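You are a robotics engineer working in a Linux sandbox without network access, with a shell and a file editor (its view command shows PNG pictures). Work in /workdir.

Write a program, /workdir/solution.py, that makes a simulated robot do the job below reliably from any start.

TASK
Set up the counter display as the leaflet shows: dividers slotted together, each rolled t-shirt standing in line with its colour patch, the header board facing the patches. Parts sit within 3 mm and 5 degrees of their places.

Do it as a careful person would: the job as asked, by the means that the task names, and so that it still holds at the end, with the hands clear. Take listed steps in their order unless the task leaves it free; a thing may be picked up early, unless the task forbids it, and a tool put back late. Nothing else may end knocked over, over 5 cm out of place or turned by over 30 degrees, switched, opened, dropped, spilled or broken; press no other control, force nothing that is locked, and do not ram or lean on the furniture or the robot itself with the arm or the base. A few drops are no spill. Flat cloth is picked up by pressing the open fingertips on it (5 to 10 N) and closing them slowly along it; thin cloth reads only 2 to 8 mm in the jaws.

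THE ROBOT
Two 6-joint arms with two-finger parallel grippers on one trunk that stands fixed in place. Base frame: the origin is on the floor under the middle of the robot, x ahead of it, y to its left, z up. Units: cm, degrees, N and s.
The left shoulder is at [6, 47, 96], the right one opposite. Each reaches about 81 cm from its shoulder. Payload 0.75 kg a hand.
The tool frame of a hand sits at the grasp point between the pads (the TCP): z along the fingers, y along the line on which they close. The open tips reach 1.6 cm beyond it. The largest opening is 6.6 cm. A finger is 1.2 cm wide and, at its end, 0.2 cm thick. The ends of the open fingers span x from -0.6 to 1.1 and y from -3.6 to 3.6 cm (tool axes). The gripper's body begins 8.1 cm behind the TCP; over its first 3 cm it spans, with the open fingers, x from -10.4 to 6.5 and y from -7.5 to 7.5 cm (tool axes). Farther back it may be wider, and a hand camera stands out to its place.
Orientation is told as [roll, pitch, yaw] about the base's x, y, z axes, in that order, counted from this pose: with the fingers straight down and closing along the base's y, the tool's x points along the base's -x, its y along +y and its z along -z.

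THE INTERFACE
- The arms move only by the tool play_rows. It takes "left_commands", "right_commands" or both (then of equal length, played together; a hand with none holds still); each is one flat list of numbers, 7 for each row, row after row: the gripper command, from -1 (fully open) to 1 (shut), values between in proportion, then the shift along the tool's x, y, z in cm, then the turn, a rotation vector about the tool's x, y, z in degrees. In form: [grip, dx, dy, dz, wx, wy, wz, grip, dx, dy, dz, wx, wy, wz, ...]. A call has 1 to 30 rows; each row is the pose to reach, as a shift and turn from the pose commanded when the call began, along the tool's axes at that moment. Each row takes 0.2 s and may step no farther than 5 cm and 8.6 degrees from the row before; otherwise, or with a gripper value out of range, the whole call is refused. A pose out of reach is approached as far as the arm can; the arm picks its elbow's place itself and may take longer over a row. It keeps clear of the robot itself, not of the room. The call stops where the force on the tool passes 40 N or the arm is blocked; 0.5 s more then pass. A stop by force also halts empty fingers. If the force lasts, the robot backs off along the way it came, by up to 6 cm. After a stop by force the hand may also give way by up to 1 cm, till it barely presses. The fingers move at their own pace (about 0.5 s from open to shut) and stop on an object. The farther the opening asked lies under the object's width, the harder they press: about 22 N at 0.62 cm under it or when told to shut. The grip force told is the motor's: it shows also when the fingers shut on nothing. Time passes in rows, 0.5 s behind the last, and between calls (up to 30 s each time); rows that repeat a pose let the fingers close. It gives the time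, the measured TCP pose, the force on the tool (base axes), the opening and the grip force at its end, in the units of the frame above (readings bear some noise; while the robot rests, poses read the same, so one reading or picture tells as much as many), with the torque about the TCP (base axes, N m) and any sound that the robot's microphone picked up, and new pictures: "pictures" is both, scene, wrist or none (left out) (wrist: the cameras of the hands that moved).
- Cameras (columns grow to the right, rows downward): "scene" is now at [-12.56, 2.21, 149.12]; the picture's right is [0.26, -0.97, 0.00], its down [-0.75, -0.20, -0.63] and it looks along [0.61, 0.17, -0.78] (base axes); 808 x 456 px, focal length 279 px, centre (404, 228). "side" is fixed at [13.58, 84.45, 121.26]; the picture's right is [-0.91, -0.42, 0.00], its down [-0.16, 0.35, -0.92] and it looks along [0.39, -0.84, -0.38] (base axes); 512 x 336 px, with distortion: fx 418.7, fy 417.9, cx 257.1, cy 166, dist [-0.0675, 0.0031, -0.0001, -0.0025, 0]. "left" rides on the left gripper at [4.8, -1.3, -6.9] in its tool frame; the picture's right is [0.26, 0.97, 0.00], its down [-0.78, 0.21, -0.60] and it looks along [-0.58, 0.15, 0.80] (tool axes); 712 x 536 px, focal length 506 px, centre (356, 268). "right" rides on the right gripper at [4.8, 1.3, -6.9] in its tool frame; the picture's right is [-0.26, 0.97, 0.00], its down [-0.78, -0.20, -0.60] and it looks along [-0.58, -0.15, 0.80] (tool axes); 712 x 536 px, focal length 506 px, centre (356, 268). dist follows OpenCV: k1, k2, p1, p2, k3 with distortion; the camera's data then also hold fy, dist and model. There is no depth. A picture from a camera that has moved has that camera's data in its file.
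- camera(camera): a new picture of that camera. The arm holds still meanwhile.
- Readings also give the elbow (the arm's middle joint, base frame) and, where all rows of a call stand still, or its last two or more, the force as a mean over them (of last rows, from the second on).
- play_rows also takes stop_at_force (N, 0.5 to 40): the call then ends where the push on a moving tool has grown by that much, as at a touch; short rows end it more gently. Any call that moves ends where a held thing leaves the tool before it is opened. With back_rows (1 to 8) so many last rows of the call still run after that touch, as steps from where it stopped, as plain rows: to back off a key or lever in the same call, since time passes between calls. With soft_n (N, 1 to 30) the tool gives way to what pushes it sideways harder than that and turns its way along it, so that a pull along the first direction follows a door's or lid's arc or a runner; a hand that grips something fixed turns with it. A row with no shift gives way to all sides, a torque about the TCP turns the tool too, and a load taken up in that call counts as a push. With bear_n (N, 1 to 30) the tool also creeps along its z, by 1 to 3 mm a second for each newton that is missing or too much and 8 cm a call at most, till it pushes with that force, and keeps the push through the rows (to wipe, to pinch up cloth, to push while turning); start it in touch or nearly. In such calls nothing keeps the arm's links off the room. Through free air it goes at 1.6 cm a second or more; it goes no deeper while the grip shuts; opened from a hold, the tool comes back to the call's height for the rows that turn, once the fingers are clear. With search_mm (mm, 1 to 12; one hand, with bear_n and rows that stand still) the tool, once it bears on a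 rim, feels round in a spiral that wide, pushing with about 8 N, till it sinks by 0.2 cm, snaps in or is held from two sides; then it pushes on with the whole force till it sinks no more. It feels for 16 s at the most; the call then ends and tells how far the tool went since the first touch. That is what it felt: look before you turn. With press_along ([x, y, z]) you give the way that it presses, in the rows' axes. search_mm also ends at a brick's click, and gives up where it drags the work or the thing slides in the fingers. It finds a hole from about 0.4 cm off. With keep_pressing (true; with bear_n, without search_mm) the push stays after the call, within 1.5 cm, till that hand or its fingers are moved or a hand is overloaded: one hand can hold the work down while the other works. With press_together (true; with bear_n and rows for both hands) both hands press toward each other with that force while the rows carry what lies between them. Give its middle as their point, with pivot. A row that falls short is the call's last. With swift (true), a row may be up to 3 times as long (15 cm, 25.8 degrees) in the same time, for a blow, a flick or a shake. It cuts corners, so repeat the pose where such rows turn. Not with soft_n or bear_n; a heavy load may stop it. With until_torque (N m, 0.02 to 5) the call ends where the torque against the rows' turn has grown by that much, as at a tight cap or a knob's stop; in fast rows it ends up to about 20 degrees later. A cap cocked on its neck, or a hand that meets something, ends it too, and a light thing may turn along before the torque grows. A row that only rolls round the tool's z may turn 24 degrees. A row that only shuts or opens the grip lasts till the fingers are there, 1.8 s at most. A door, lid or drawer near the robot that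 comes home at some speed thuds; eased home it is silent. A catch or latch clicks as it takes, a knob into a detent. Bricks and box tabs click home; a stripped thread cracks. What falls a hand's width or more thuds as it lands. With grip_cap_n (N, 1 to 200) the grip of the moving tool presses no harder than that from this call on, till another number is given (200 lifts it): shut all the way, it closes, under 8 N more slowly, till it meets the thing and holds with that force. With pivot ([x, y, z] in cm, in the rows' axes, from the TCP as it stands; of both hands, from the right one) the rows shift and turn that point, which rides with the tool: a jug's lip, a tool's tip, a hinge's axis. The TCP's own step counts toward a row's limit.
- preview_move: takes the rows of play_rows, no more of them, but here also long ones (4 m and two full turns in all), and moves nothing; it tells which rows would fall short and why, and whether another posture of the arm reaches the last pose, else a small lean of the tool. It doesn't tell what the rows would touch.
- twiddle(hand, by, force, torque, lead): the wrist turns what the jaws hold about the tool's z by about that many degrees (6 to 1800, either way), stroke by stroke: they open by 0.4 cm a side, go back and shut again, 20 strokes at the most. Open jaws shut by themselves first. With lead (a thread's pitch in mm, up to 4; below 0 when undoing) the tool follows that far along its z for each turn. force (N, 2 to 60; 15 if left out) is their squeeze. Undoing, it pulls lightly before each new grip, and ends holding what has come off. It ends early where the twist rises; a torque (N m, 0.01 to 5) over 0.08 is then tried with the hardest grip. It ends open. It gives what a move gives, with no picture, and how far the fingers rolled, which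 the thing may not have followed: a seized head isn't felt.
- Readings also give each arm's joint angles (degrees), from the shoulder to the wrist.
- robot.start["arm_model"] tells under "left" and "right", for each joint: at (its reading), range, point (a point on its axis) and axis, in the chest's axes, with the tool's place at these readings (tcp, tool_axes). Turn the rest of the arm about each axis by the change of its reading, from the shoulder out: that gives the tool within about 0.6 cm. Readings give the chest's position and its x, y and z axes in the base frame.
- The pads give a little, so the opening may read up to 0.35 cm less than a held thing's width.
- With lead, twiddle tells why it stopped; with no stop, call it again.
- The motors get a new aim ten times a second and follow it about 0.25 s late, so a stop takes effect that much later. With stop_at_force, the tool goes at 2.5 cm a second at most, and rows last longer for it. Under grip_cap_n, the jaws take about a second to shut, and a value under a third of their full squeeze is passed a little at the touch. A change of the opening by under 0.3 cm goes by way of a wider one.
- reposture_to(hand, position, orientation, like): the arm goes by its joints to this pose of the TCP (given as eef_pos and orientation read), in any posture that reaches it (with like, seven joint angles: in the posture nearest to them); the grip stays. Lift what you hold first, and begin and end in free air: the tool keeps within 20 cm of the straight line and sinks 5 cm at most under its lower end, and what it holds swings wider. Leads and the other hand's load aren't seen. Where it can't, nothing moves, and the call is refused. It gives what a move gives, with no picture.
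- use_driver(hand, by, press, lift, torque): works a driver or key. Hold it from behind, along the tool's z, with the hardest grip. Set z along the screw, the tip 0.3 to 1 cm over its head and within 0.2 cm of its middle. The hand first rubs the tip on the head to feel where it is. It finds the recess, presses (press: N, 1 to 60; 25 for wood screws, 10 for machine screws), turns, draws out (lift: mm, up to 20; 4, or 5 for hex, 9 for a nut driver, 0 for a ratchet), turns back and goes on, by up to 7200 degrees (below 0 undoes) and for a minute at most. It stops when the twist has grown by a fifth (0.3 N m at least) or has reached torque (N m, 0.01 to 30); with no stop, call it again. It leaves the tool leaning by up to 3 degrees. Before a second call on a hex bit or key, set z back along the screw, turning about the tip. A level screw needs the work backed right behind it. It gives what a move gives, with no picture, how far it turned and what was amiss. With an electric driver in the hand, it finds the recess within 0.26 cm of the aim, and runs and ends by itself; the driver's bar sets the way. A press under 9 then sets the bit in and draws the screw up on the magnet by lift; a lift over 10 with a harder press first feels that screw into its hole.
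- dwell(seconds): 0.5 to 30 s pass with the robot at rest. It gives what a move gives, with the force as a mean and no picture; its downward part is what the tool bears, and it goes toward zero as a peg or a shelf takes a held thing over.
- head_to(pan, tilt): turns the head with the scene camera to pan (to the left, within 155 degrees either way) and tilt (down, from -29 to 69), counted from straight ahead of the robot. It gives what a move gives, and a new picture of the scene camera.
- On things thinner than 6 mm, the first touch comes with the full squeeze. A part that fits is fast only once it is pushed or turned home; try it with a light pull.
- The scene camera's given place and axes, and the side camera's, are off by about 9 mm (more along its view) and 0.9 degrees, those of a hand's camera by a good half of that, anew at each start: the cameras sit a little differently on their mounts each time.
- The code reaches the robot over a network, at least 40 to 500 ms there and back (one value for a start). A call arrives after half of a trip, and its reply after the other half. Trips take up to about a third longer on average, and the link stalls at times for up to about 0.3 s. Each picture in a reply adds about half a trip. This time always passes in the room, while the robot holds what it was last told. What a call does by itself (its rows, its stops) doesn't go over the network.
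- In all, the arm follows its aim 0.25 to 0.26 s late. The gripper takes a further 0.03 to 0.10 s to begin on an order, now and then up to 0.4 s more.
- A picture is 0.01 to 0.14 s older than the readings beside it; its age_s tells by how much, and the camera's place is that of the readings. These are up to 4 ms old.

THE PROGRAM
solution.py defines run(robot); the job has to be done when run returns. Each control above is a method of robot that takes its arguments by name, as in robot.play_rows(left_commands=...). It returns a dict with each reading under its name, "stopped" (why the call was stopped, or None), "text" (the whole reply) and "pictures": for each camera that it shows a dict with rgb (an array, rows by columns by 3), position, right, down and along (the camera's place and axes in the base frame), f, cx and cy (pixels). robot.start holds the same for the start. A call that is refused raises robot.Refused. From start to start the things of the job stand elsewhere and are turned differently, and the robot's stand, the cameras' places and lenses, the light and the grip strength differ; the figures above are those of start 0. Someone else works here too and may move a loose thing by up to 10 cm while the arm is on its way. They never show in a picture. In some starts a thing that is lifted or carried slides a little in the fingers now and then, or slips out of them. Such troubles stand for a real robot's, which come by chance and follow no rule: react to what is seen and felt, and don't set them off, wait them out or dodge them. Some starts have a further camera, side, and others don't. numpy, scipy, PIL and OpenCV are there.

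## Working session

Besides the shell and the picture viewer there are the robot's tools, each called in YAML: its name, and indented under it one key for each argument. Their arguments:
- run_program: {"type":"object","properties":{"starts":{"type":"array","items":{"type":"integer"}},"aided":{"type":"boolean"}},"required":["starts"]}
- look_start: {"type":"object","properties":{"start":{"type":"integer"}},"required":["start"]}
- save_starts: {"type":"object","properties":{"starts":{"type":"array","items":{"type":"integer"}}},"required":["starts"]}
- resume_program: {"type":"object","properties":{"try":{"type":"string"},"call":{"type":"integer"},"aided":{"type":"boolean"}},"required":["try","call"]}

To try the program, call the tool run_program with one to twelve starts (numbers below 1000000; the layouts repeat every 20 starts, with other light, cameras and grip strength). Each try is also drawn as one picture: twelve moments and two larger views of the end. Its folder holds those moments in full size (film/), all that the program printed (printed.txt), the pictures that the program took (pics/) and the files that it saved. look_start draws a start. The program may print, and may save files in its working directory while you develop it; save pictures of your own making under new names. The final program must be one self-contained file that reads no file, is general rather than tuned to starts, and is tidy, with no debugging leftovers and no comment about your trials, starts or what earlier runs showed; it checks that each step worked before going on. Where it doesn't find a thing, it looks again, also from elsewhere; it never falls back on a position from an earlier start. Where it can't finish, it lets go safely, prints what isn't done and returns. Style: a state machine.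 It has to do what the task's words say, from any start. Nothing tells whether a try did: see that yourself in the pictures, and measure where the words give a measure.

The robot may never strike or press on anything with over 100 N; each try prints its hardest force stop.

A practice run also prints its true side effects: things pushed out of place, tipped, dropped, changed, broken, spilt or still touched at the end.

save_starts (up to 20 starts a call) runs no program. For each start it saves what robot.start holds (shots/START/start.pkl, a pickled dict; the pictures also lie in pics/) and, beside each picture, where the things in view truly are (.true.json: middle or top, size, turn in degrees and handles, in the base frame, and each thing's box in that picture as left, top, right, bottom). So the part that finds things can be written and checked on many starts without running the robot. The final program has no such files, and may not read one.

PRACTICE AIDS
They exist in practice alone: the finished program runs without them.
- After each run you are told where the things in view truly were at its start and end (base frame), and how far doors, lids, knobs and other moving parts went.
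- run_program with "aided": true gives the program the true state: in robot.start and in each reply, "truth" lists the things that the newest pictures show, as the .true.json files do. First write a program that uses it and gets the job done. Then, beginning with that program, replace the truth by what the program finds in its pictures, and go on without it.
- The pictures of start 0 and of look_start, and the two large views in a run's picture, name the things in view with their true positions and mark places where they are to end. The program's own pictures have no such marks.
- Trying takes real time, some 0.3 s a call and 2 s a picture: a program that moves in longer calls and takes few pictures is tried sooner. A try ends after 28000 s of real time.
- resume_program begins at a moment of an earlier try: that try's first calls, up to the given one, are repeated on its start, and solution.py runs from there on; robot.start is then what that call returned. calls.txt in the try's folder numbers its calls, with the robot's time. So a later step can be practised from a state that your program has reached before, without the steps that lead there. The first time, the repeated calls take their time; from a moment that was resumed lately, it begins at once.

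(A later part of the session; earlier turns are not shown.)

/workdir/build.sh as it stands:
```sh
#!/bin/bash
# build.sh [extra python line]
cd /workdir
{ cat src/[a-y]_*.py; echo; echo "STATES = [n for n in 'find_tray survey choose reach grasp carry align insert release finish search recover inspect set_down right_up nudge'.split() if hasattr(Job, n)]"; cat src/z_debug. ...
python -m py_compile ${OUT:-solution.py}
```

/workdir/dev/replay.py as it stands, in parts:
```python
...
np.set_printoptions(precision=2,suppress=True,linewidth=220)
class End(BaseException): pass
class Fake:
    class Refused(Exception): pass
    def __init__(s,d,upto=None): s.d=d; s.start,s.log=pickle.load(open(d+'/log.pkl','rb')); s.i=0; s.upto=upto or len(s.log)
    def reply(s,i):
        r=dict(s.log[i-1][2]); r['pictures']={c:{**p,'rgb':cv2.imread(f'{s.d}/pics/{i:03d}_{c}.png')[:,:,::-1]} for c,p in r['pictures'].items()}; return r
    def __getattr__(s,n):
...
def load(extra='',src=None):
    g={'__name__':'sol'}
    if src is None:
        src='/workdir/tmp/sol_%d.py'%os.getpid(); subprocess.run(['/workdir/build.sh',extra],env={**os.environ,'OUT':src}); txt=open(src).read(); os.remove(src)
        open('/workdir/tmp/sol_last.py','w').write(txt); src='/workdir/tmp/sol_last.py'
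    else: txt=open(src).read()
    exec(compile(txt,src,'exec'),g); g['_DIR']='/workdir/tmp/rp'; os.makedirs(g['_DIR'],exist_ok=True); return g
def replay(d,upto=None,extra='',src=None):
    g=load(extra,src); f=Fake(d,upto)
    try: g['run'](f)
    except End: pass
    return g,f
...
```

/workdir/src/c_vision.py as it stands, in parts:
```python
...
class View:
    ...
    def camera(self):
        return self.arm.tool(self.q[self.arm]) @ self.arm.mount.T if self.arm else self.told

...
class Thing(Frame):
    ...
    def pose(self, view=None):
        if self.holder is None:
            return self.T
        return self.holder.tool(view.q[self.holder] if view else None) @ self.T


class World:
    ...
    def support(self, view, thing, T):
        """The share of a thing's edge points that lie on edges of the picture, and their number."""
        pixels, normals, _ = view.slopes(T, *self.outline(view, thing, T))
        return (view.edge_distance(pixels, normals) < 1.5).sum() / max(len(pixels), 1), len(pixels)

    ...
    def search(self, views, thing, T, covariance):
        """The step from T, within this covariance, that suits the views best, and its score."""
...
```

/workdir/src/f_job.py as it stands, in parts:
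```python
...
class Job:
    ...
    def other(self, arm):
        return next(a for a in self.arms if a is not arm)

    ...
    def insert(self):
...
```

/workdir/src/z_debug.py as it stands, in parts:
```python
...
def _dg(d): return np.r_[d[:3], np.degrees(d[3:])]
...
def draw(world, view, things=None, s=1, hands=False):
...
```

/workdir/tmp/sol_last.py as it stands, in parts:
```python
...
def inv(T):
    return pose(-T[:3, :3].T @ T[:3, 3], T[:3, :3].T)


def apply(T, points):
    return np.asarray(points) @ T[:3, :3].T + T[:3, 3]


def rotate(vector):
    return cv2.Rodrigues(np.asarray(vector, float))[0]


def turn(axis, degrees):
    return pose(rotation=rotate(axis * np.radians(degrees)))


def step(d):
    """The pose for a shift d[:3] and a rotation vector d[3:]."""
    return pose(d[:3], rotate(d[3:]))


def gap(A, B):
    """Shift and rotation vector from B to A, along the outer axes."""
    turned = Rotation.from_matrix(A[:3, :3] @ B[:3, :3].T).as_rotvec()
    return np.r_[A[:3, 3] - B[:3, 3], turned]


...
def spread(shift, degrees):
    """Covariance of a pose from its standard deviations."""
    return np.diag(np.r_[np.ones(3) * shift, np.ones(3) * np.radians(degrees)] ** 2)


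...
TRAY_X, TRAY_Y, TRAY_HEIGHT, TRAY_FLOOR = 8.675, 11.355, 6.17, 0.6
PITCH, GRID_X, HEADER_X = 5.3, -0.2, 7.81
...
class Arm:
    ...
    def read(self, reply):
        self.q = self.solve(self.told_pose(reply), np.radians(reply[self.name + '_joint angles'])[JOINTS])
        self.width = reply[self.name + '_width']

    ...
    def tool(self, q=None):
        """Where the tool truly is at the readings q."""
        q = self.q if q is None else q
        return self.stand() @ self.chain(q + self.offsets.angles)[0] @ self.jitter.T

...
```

View /workdir/tmp/m.png

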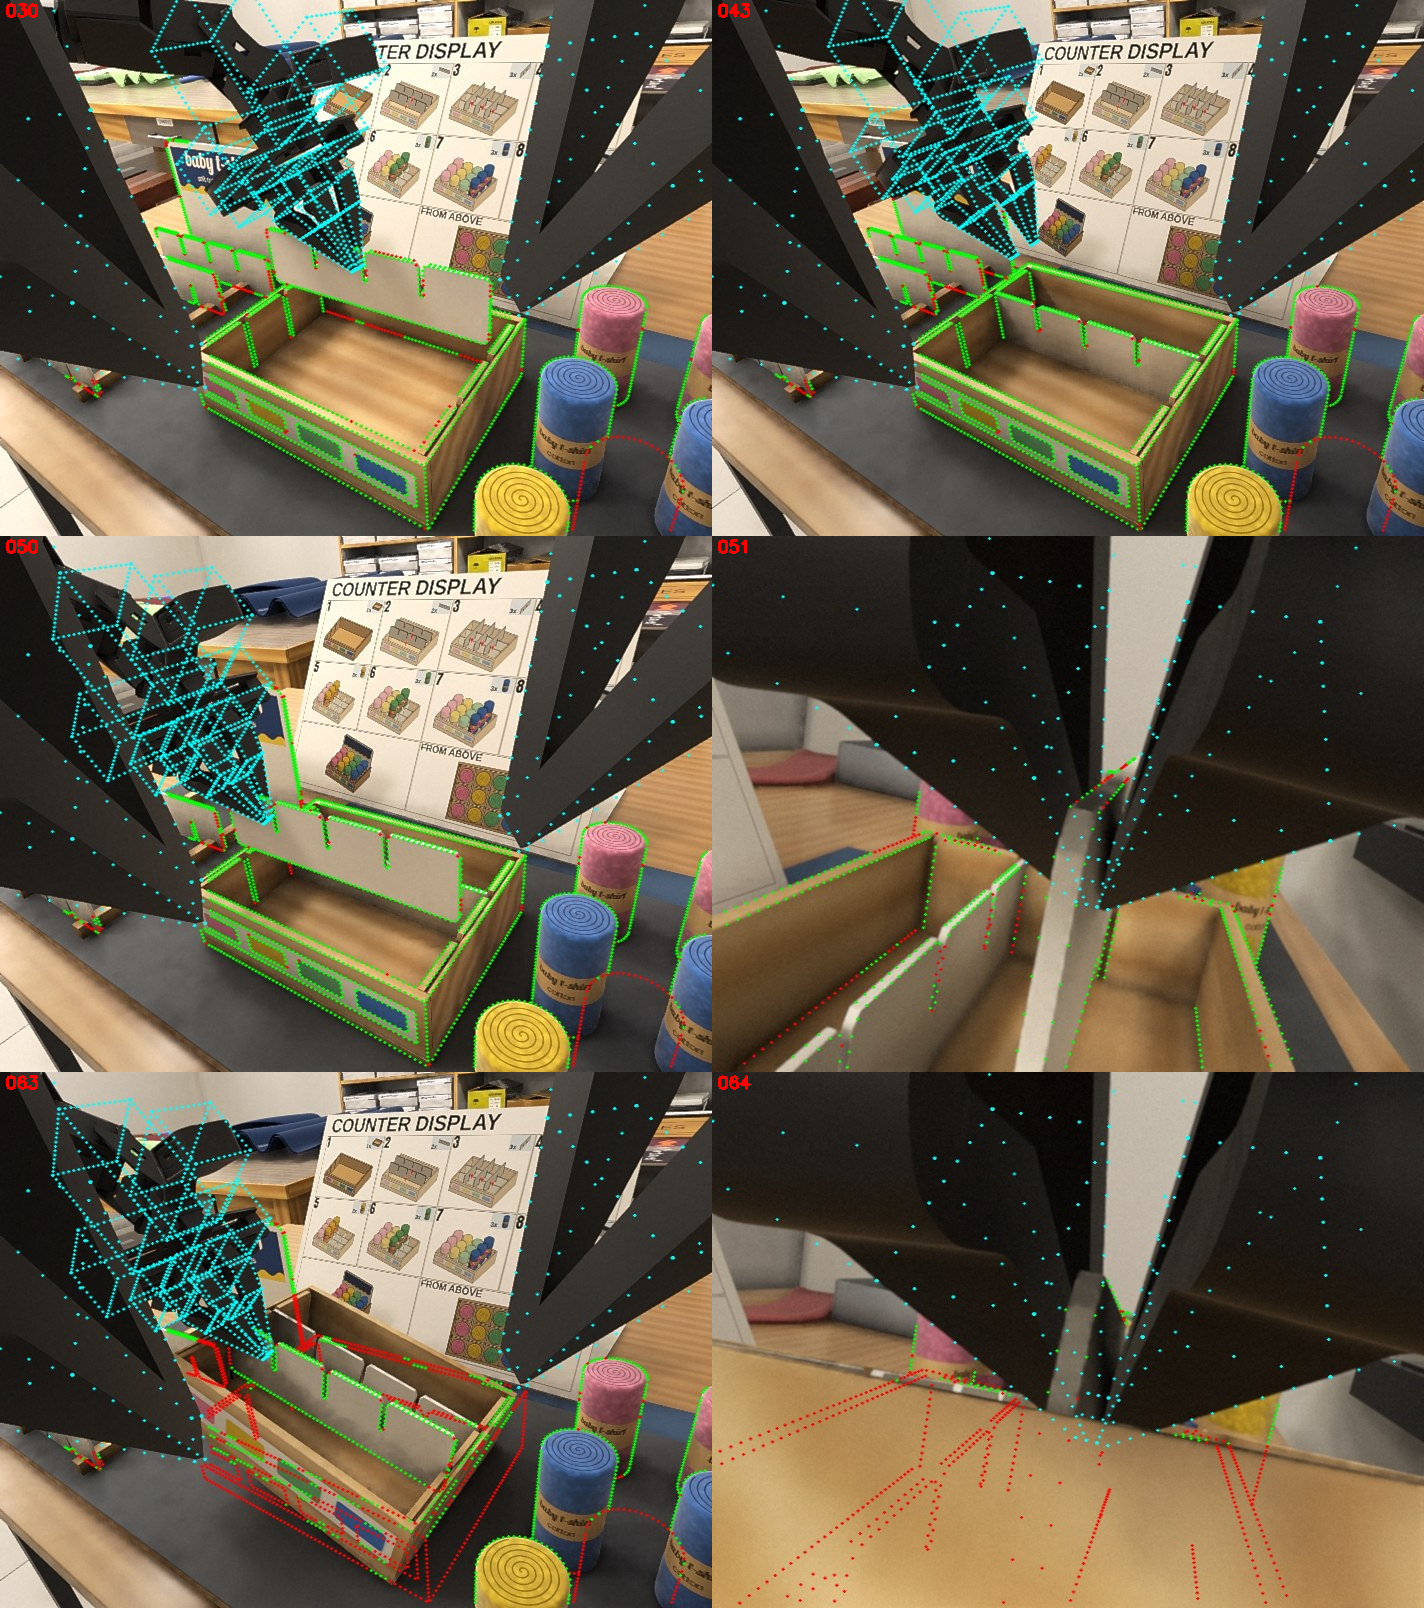

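```bash
cd /workdir && cat > tmp/c1.py <<'E'
import cv2,numpy as np,sys
d='runs/007_start0'
rows=[]
for n,box in ((30,(100,0,420,290)),(43,(100,0,420,290)),(50,(20,10,340,300))):
    a=cv2.rotate(cv2.imread(f'{d}/pics/{n:03d}_right.png'),cv2.ROTATE_180); b=cv2.imread(f'{d}/ov/{n:03d}.jpg')
    g=lambda im:cv2.resize((255*(im[box[1]:box[3],box[0]:box[2]]/255.)**0.55).astype(np.uint8),None,fx=2,fy=2,interpolation=cv2.INTER_CUBIC)
    rows.append(np.hstack([g(a),g(b)]))
cv2.imwrite('tmp/m.png',np.vstack(rows))
E
python tmp/c1.py; python - <<'E'
import pickle,numpy as np
s,L=pickle.load(open('/workdir/runs/007_start0/log.pkl','rb'))
for i in list(range(26,43))+list(range(52,63)):
    r=L[i-1][2]; print(i,r['left_eef_pos'],r['left_orientation'],r['left_contact_force'],r['left_torque'],r['left_width'],r['left_grip_force'], r.get('sound'))
print(L[58][2]['text'])
print(L[58][2].keys())
E
```

```text
26 [43.92, 34.36, 80.56] [-0.3, -35.9, -89.1] [-0.3, 0.1, -0.4] [-0.06, 0.04, -0.01] 2.6 0.0 None
27 [43.89, 34.39, 80.55] [-0.4, -35.7, -89.0] [-0.4, -0.7, -1.3] [-0.12, -0.09, 0.02] 0.21 21.1 None
28 [43.88, 34.34, 83.12] [-0.7, -36.0, -89.1] [-0.5, 0.6, -0.4] [0.02, -0.01, 0.03] 0.21 21.6 None
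29 [53.85, 5.51, 88.16] [-1.3, -35.5, -88.9] [-0.8, 1.6, -1.1] [0.04, -0.03, 0.01] 0.21 21.6 None
30 [53.85, 5.51, 88.17] [-1.3, -35.5, -88.9] [-0.9, 0.2, -1.1] [0.01, -0.04, 0.02] 0.21 21.8 None
31 [53.87, 5.5, 88.2] [-1.3, -35.6, -88.9] [-1.4, 1.5, 0.9] [0.02, -0.03, 0.04] 0.21 21.9 None
32 [53.78, 5.52, 87.24] [-1.8, -35.2, -88.9] [-0.1, -1.6, -0.6] [-0.01, 0.01, 0.01] 0.21 22.0 None
33 [54.03, 5.47, 87.87] [-0.6, -35.6, -89.4] [-0.2, 0.2, -1.6] [-0.03, -0.06, -0.02] 0.21 21.9 None
34 [53.92, 5.39, 87.75] [-0.9, -35.8, -89.5] [0.1, -0.2, -0.5] [-0.01, 0.01, -0.03] 0.21 21.7 None
35 [54.09, 5.53, 87.52] [-0.7, -35.4, -89.1] [5.5, -2.4, -0.7] [0.03, 0.01, -0.04] 0.21 22.2 None
36 [53.93, 5.52, 85.83] [-1.0, -35.3, -89.2] [-0.5, 1.5, -0.6] [-0.03, -0.02, 0.06] 0.21 21.9 None
37 [54.04, 5.45, 84.4] [-0.9, -35.3, -89.3] [-1.9, 0.6, -0.5] [-0.02, -0.01, -0.02] 0.21 22.5 None
38 [53.97, 5.5, 82.77] [-0.9, -35.4, -89.2] [-2.3, 1.5, -0.1] [0.02, -0.05, 0.03] 0.21 22.1 None
39 [54.0, 5.45, 81.24] [-0.9, -35.4, -89.0] [-1.2, 0.7, 0.1] [-0.2, -0.01, -0.01] 0.21 21.7 None
40 [54.03, 5.43, 81.27] [-0.7, -35.5, -89.2] [0.8, -0.3, 0.2] [-0.02, 0.05, -0.02] 1.09 0.0 None
41 [54.04, 7.44, 84.18] [-0.8, -35.4, -89.4] [-2.5, 0.6, -0.2] [-0.01, -0.04, -0.03] 1.09 0.0 None
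42 [54.15, 10.55, 88.74] [-0.3, -35.6, -89.7] [2.5, -1.9, 0.3] [0.0, 0.01, 0.01] 2.6 0.1 None
52 [48.87, 10.97, 87.35] [-0.9, -45.9, -89.0] [0.0, 0.1, -0.2] [-0.03, 0.01, 0.04] 0.21 22.5 None
53 [48.65, 11.17, 87.41] [-1.0, -45.7, -89.0] [-0.5, 0.6, -0.4] [0.0, -0.03, 0.04] 0.21 22.2 None
54 [48.89, 11.15, 87.43] [-1.0, -45.8, -88.8] [1.0, 0.3, -0.5] [0.06, 0.0, -0.02] 0.21 22.0 None
55 [48.65, 11.13, 87.54] [-0.9, -46.0, -89.4] [0.0, 0.0, -0.6] [-0.04, -0.01, 0.0] 0.21 21.9 None
56 [48.8, 11.08, 85.96] [-0.6, -46.2, -89.3] [0.1, -0.4, -0.1] [0.0, 0.05, -0.03] 0.21 22.1 None
57 [48.79, 11.32, 84.33] [-1.1, -45.8, -88.9] [-0.7, 1.0, -0.2] [0.0, -0.03, 0.0] 0.21 22.0 None
58 [48.81, 11.24, 82.86] [-1.0, -46.1, -88.8] [-1.1, 0.6, -0.2] [0.11, 0.0, -0.01] 0.21 21.9 None
59 [48.93, 11.17, 82.5] [-0.6, -47.0, -89.5] [-9.6, 9.7, 11.7] [0.05, 0.25, -0.07] 0.21 22.2 None
60 [48.44, 11.36, 87.14] [-2.5, -45.1, -88.1] [2.3, -0.7, -2.9] [0.18, 0.11, -0.04] 0.21 21.4 None
61 [48.68, 11.24, 87.88] [-1.1, -45.7, -89.0] [-0.4, 0.2, -3.6] [0.18, 0.16, -0.09] 0.21 21.7 None
62 [48.69, 11.11, 88.09] [-1.2, -45.8, -88.8] [-0.3, 0.6, -3.8] [0.16, 0.13, -0.08] 0.21 22.0 None
time_s: 239.2
left_eef_pos: [48.93, 11.17, 82.5]
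left_orientation: [-0.6, -47.0, -89.5]
left_contact_force: [-9.6, 9.7, 11.7]
left_torque: [0.05, 0.25, -0.07]
left_width: 0.21
left_grip_force: 22.2
left_joint angles: [26.2, 41.4, 0.0, 86.6, 62.6, 47.7, -106.3]
left_elbow: [27.8, 36.3, 114.6]
right_eef_pos: [31.3, -13.13, 102.12]
right_orientation: [1.7, -25.1, 47.1]
right_contact_force: [0.2, -0.9, 0.2]
right_torque: [0.02, 0.03, 0.02]
right_width: 6.59
right_grip_force: 0.0
right_joint angles: [53.8, -2.9, 0.0, 104.6, -1.5, 53.3, 6.9]
right_elbow: [8.6, -43.4, 126.3]
left joints allow a turn about the tool's z of: [70.0, -280.0]
chest position: [-0.04, 0.0, 95.99]
chest axes: [[1.0, 0.0, 0.0004], [0.0, 1.0, -0.0002], [-0.0004, 0.0002, 1.0]]
head pan, tilt: [0.0, 50.0]
dict_keys(['stopped', 'text', 'time_s', 'left_eef_pos', 'left_orientation', 'left_contact_force', 'left_torque', 'left_width', 'left_grip_force', 'left_joint angles', 'left_elbow', 'right_eef_pos', 'right_orientation', 'right_contact_force', 'right_torque', 'right_width', 'right_grip_force', 'right_joint angles', 'right_elbow', "left joints allow a turn about the tool's z of", 'chest position', 'chest axes', 'head pan, tilt', 'pictures'])[ WARN:0@0.011] global loadsave.cpp:275 findDecoder imread_('runs/007_start0/pics/030_right.png'): can't open/read file: check file path/integrity
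Traceback (most recent call last):
  File "/workdir/tmp/c1.py", line 7, in <module>
    rows.append(np.hstack([g(a),g(b)]))
                           ~^^^
  File "/workdir/tmp/c1.py", line 6, in <lambda>
    g=lambda im:cv2.resize((255*(im[box[1]:box[3],box[0]:box[2]]/255.)**0.55).astype(np.uint8),None,fx=2,fy=2,interpolation=cv2.INTER_CUBIC)
                                 ~~^^^^^^^^^^^^^^^^^^^^^^^^^^^^^
TypeError: 'NoneType' object is not subscriptable
```

View /workdir/tmp/m.png

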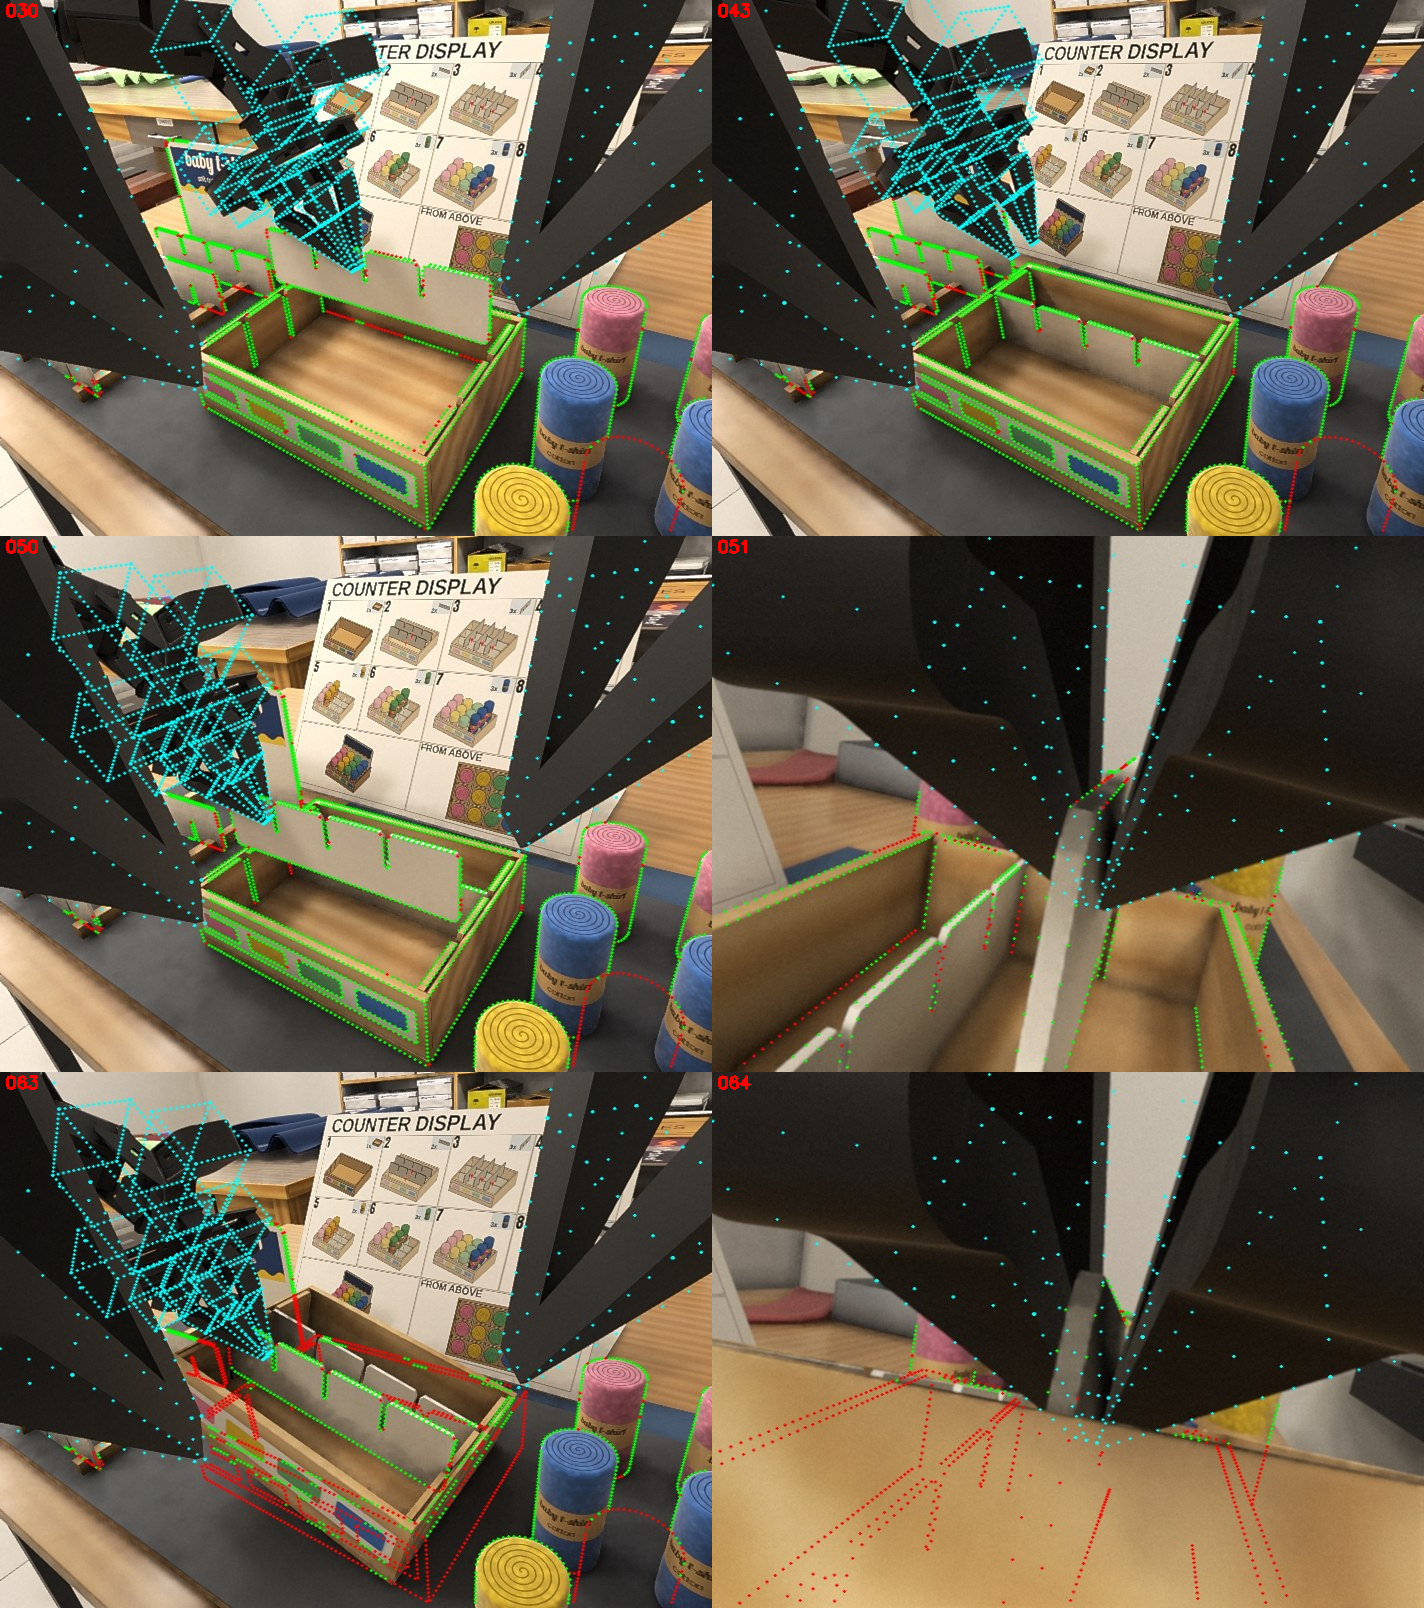

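```bash
cd /workdir && ls runs/007_start0/pics | tr '\n' ' '; ls runs/006_start6/pics | head -30 | tr '\n' ' '; du -sh runs/007_start0
```

```text
000_left.json 000_left.png 000_right.json 000_right.png 000_scene.json 000_scene.png 000_side.json 000_side.png 003_scene.json 003_scene.png 008_left.json 008_left.png 009_left.json 009_left.png 011_left.json 011_left.png 013_left.json 013_left.png 016_left.json 016_left.png 018_left.json 018_left.png 020_left.json 020_left.png 022_left.json 022_left.png 026_right.json 026_right.png 027_right.json 027_right.png 029_right.json 029_right.png 031_right.json 031_right.png 033_right.json 033_right.png 035_right.json 035_right.png 037_right.json 037_right.png 039_right.json 039_right.png 042_left.json 042_left.png 049_right.json 049_right.png 050_left.json 050_left.png 063_left.json 063_left.png 064_right.json 064_right.png 066_left.json 066_left.png 074_right.json 074_right.png 075_left.json 075_left.png 089_right.json 089_right.png 090_left.json 090_left.png 100_right.json 100_right.png 101_left.json 101_left.png 113_right.json 113_right.png 114_left.json 114_left.png 000_left.json 000_left.png 000_right.json 000_right.png 000_scene.json 000_scene.png 000_side.json 000_side.png 003_left.json 003_left.png 005_left.json 005_left.png 006_left.json 006_left.png 007_left.json 007_left.png 009_left.json 009_left.png 012_left.json 012_left.png 013_left.json 013_left.png 015_left.json 015_left.png 016_left.json 016_left.png 018_left.json 018_left.png 020_left.json 020_left.png 30M	runs/007_start0
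```

```bash
cd /workdir && python - <<'E'
import re
s=open('dev/replay.py').read()
s=s.replace("""s.i=0; s.upto=upto or len(s.log)
""","""s.i=0; s.upto=upto or len(s.log); s.files=picfiles(d,s.log)
""").replace("cv2.imread(f'{s.d}/pics/{i:03d}_{c}.png')","cv2.imread(s.files[i,c])").replace("class End(","""def picfiles(d,log=None):
    import glob
    log=log or pickle.load(open(d+'/log.pkl','rb'))[1]; out={}
    for c in ('left','right','scene','side'):
        fs=sorted(glob.glob(f'{d}/pics/*_{c}.png'),key=lambda f:int(os.path.basename(f).split('_')[0]))
        calls=[i+1 for i,l in enumerate(log) if c in l[2]['pictures']]
        out.update({(i,c):f for i,f in zip(calls[::-1],fs[::-1])})
    return out
class End(""")
open('dev/replay.py','w').write(s)
E
sed -i "1a sys.path.insert(0,'dev'); from replay import picfiles" tmp/c1.py; sed -i "s#cv2.imread(f'{d}/pics/{n:03d}_right.png')#cv2.imread(picfiles(d)[n,'right'])#" tmp/c1.py; python tmp/c1.py
```

```text
(no output)
```

View /workdir/tmp/m.png

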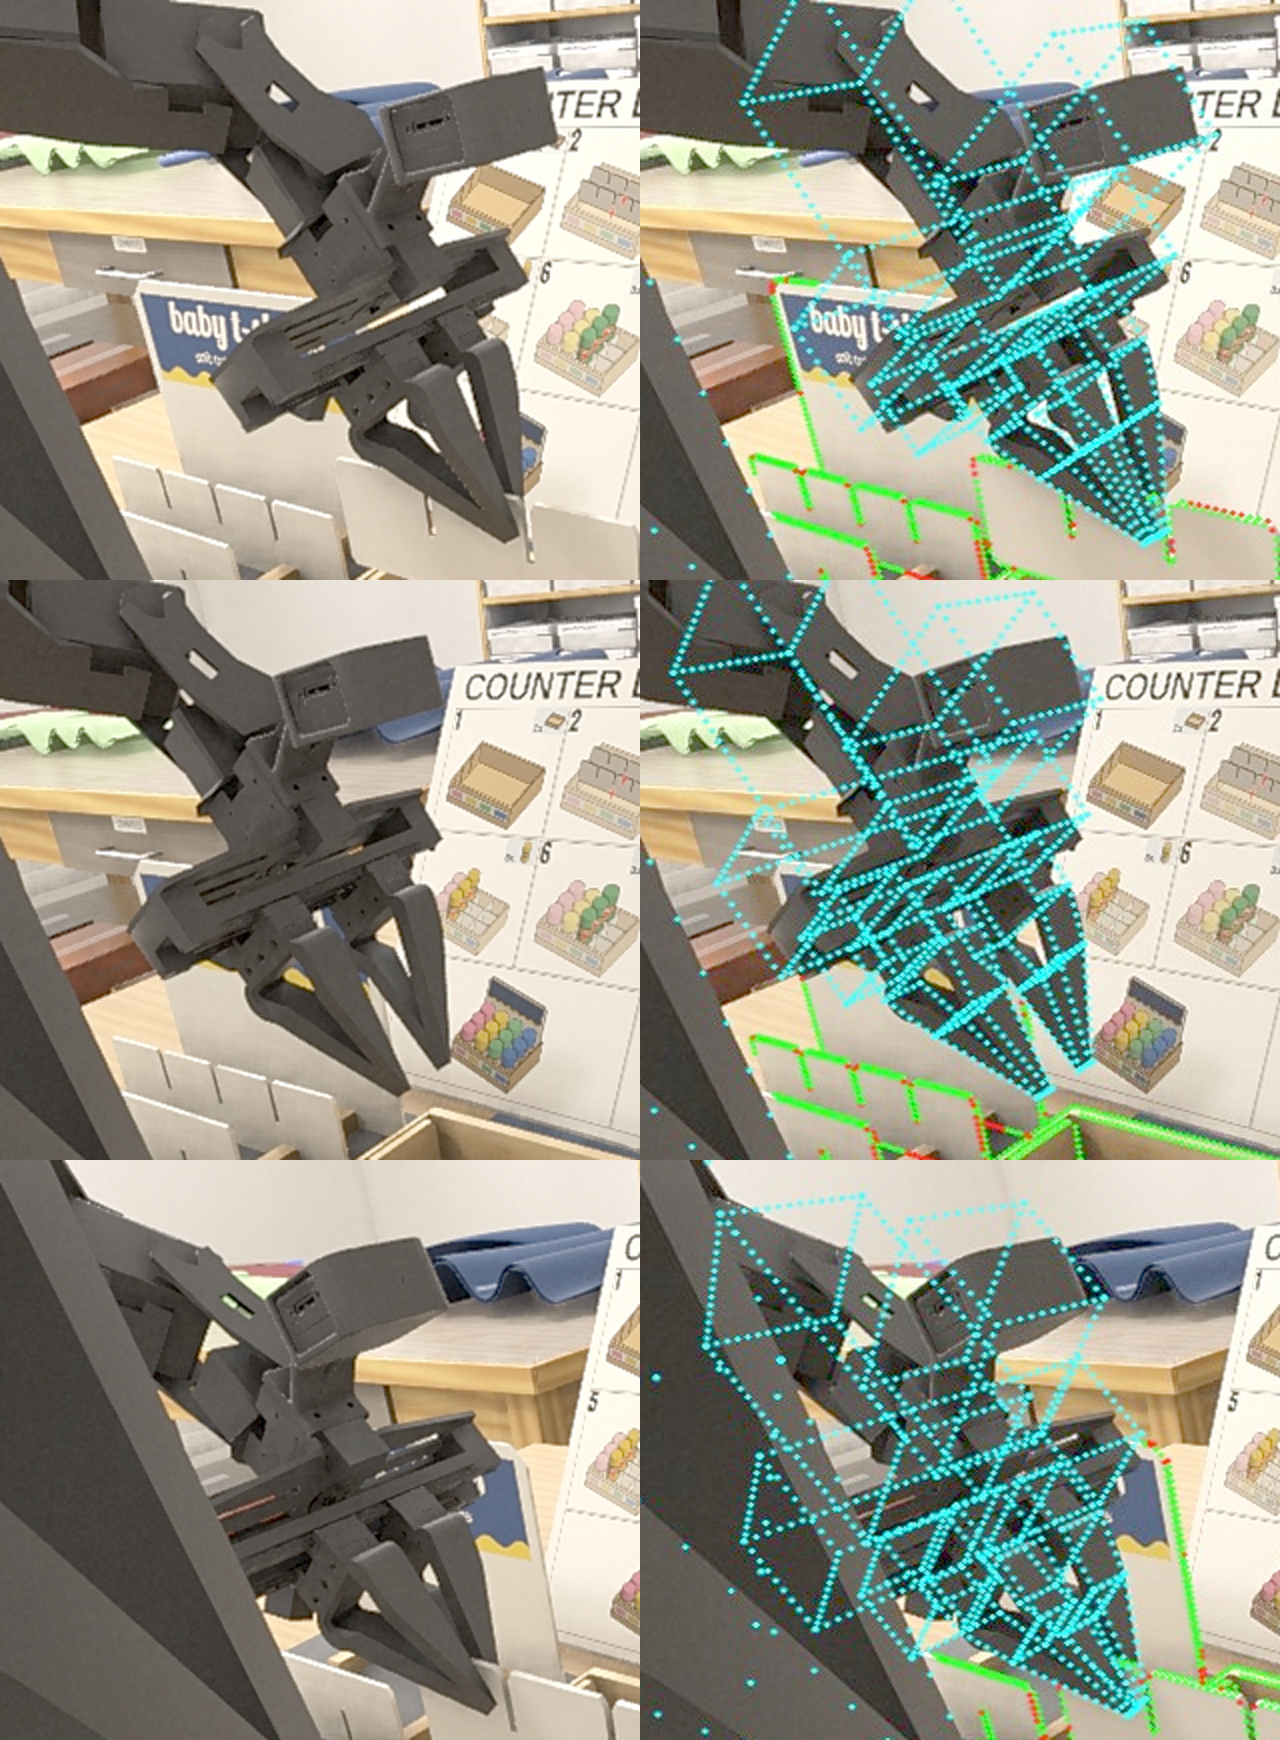

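```bash
cd /workdir && cat > dev/u4.py <<'E'
import sys; sys.path.insert(0,'/workdir/dev')
from replay import *
g=load(); f=Fake('runs/007_start0',64)
V={}
vi=g['View'].__init__
def vi2(self,*a): vi(self,*a); V[self.call]=self
g['View'].__init__=vi2
try: g['run'](f)
except End: pass
globals().update({k:v for k,v in g.items() if not k.startswith('__')})
job=g['JOB']; w=job.world; v=V[63]; tr=job.tray; part=job.part
Tb=part.pose(v); print('board',Tb[:3,3],_dg(gap(Tb,np.eye(4))))
T0=Tb@inv(pose([GRID_X-PITCH/2,0,TRAY_FLOOR+1.4]))
if T0[0,0]<0: T0=Tb@turn(Z,180)@inv(pose([GRID_X-PITCH/2,0,TRAY_FLOOR+1.4]))
for c in (spread(.5,3),spread(.1,.5),spread(.05,.3)):
    d,s=w.search([v],tr,T0,c); T0=T0@step(d); print(s,w.support(v,tr,T0))
rel=inv(T0)@Tb; print('rel',rel[:3,3],_dg(gap(rel,np.eye(4))))
tr.T=T0
cv2.imwrite('tmp/m.png',draw(w,v,[tr,part],s=3)[500:1600,400:1700])
E
time python dev/u4.py
```

```text
board [48.08  4.63 81.47] [48.08  4.63 81.47 11.53  0.73 -1.82]
269.00698688021816 (np.float64(0.8904823989569752), 767)
326.18750312912164 (np.float64(0.8981723237597912), 766)
353.6624755859375 (np.float64(0.8981723237597912), 766)
rel [-2.88 -0.24  3.05] [-2.88 -0.24  3.05 -4.88 -1.73 -0.24]
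real	0m46.119s
user	1m1.388s
sys	0m0.702s
```

View /workdir/tmp/m.png

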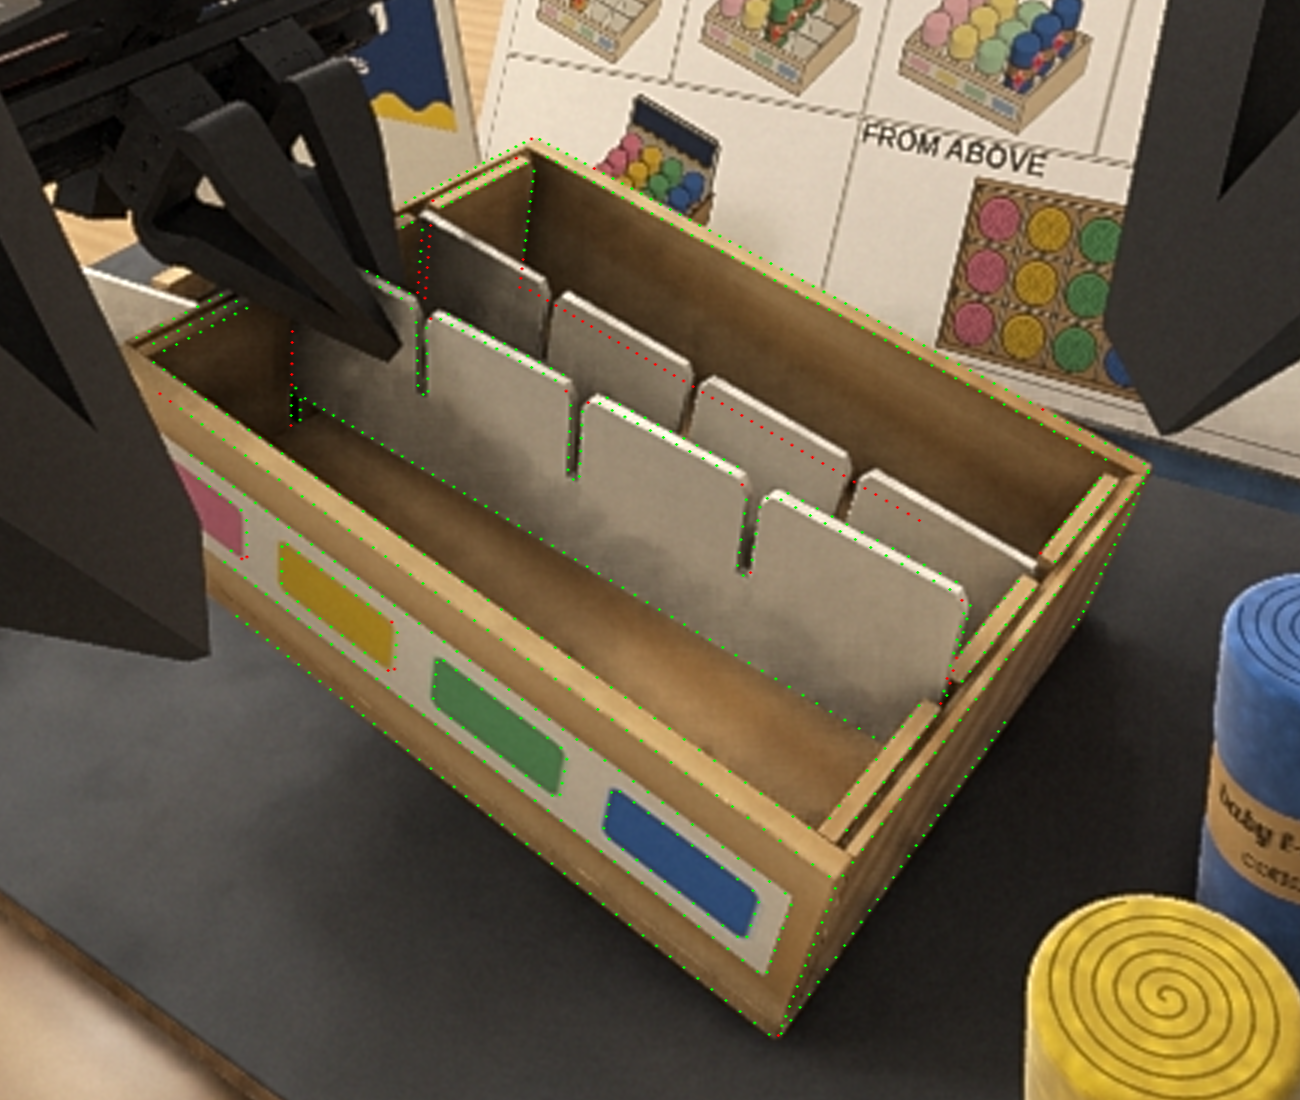

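```bash
cd /workdir && cat > dev/u5.py <<'E'
import sys; sys.path.insert(0,'/workdir/dev')
from replay import *
g=load(); f=Fake('runs/007_start0',52)
V={}
vi=g['View'].__init__
def vi2(self,*a): vi(self,*a); V[self.call]=self
g['View'].__init__=vi2
try: g['run'](f)
except End: pass
globals().update({k:v for k,v in g.items() if not k.startswith('__')})
job=g['JOB']; w=job.world
out=[]
for n,v in V.items():
    if v.arm:
        o=job.other(v.arm); M=inv(o.tool(v.q[o]))@v.camera()
        out.append((n,o.name,M,v.rgb,v.f,v.centre,v.widths[o]))
pickle.dump(out,open('tmp/handviews.pkl','wb'))
for n,name,M,rgb,ff,c,wd in out:
    l=apply(inv(M),[0,0,-9.]); u=l[:2]/l[2]*ff+c
    print(n,name,M[:3,3],u)
E
python dev/u5.py
```

```text
6 right [-23.73  29.63   5.79] [-401.32  564.6 ]
7 right [-31.24   9.56   8.59] [-1324.6   1145.72]
8 right [-11.69  11.95   4.49] [1965.35 -309.53]
9 right [-49.88  21.59  19.12] [-127.08  557.32]
11 right [-31.3   16.02  -3.23] [-5454.17 -1181.08]
12 right [-49.75  33.76  12.43] [-675.52  775.32]
13 right [-41.21  22.68   2.56] [17839.18  4920.56]
14 right [-27.22  21.86   5.15] [1272.1   714.46]
16 left [-21.71 -30.9    5.38] [1074.26  581.81]
17 left [-30.17 -13.18   9.43] [1697.02 1125.56]
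18 left [-17.25 -14.83   7.63] [-10714.71     34.96]
19 left [-39.7  -28.29  17.42] [821.33 739.54]
20 left [-29.36 -18.81  -2.38] [5131.41 -329.05]
21 left [-47.92 -34.79  13.09] [1243.85  802.22]
22 left [-39.11 -24.68   2.86] [54229.48 -8012.2 ]
23 left [-25.1  -24.47   5.15] [-870.37  686.76]
25 right [-42.58  30.73  33.42] [ 50.45 618.31]
30 left [-29.92 -28.99  -1.84] [422.24 377.31]
31 right [-26.2    0.97  24.52] [-611.85  899.84]
42 right [-30.04   4.09  25.73] [-418.03  790.83]
43 left [-34.07 -28.91   1.3 ] [464.77 389.59]
44 right [-55.64  23.67  42.17] [-26.38 474.39]
50 left [-33.89 -23.97   7.11] [522.77 351.86]
51 right [-26.52   8.83  26.46] [-171.8   644.42]
```

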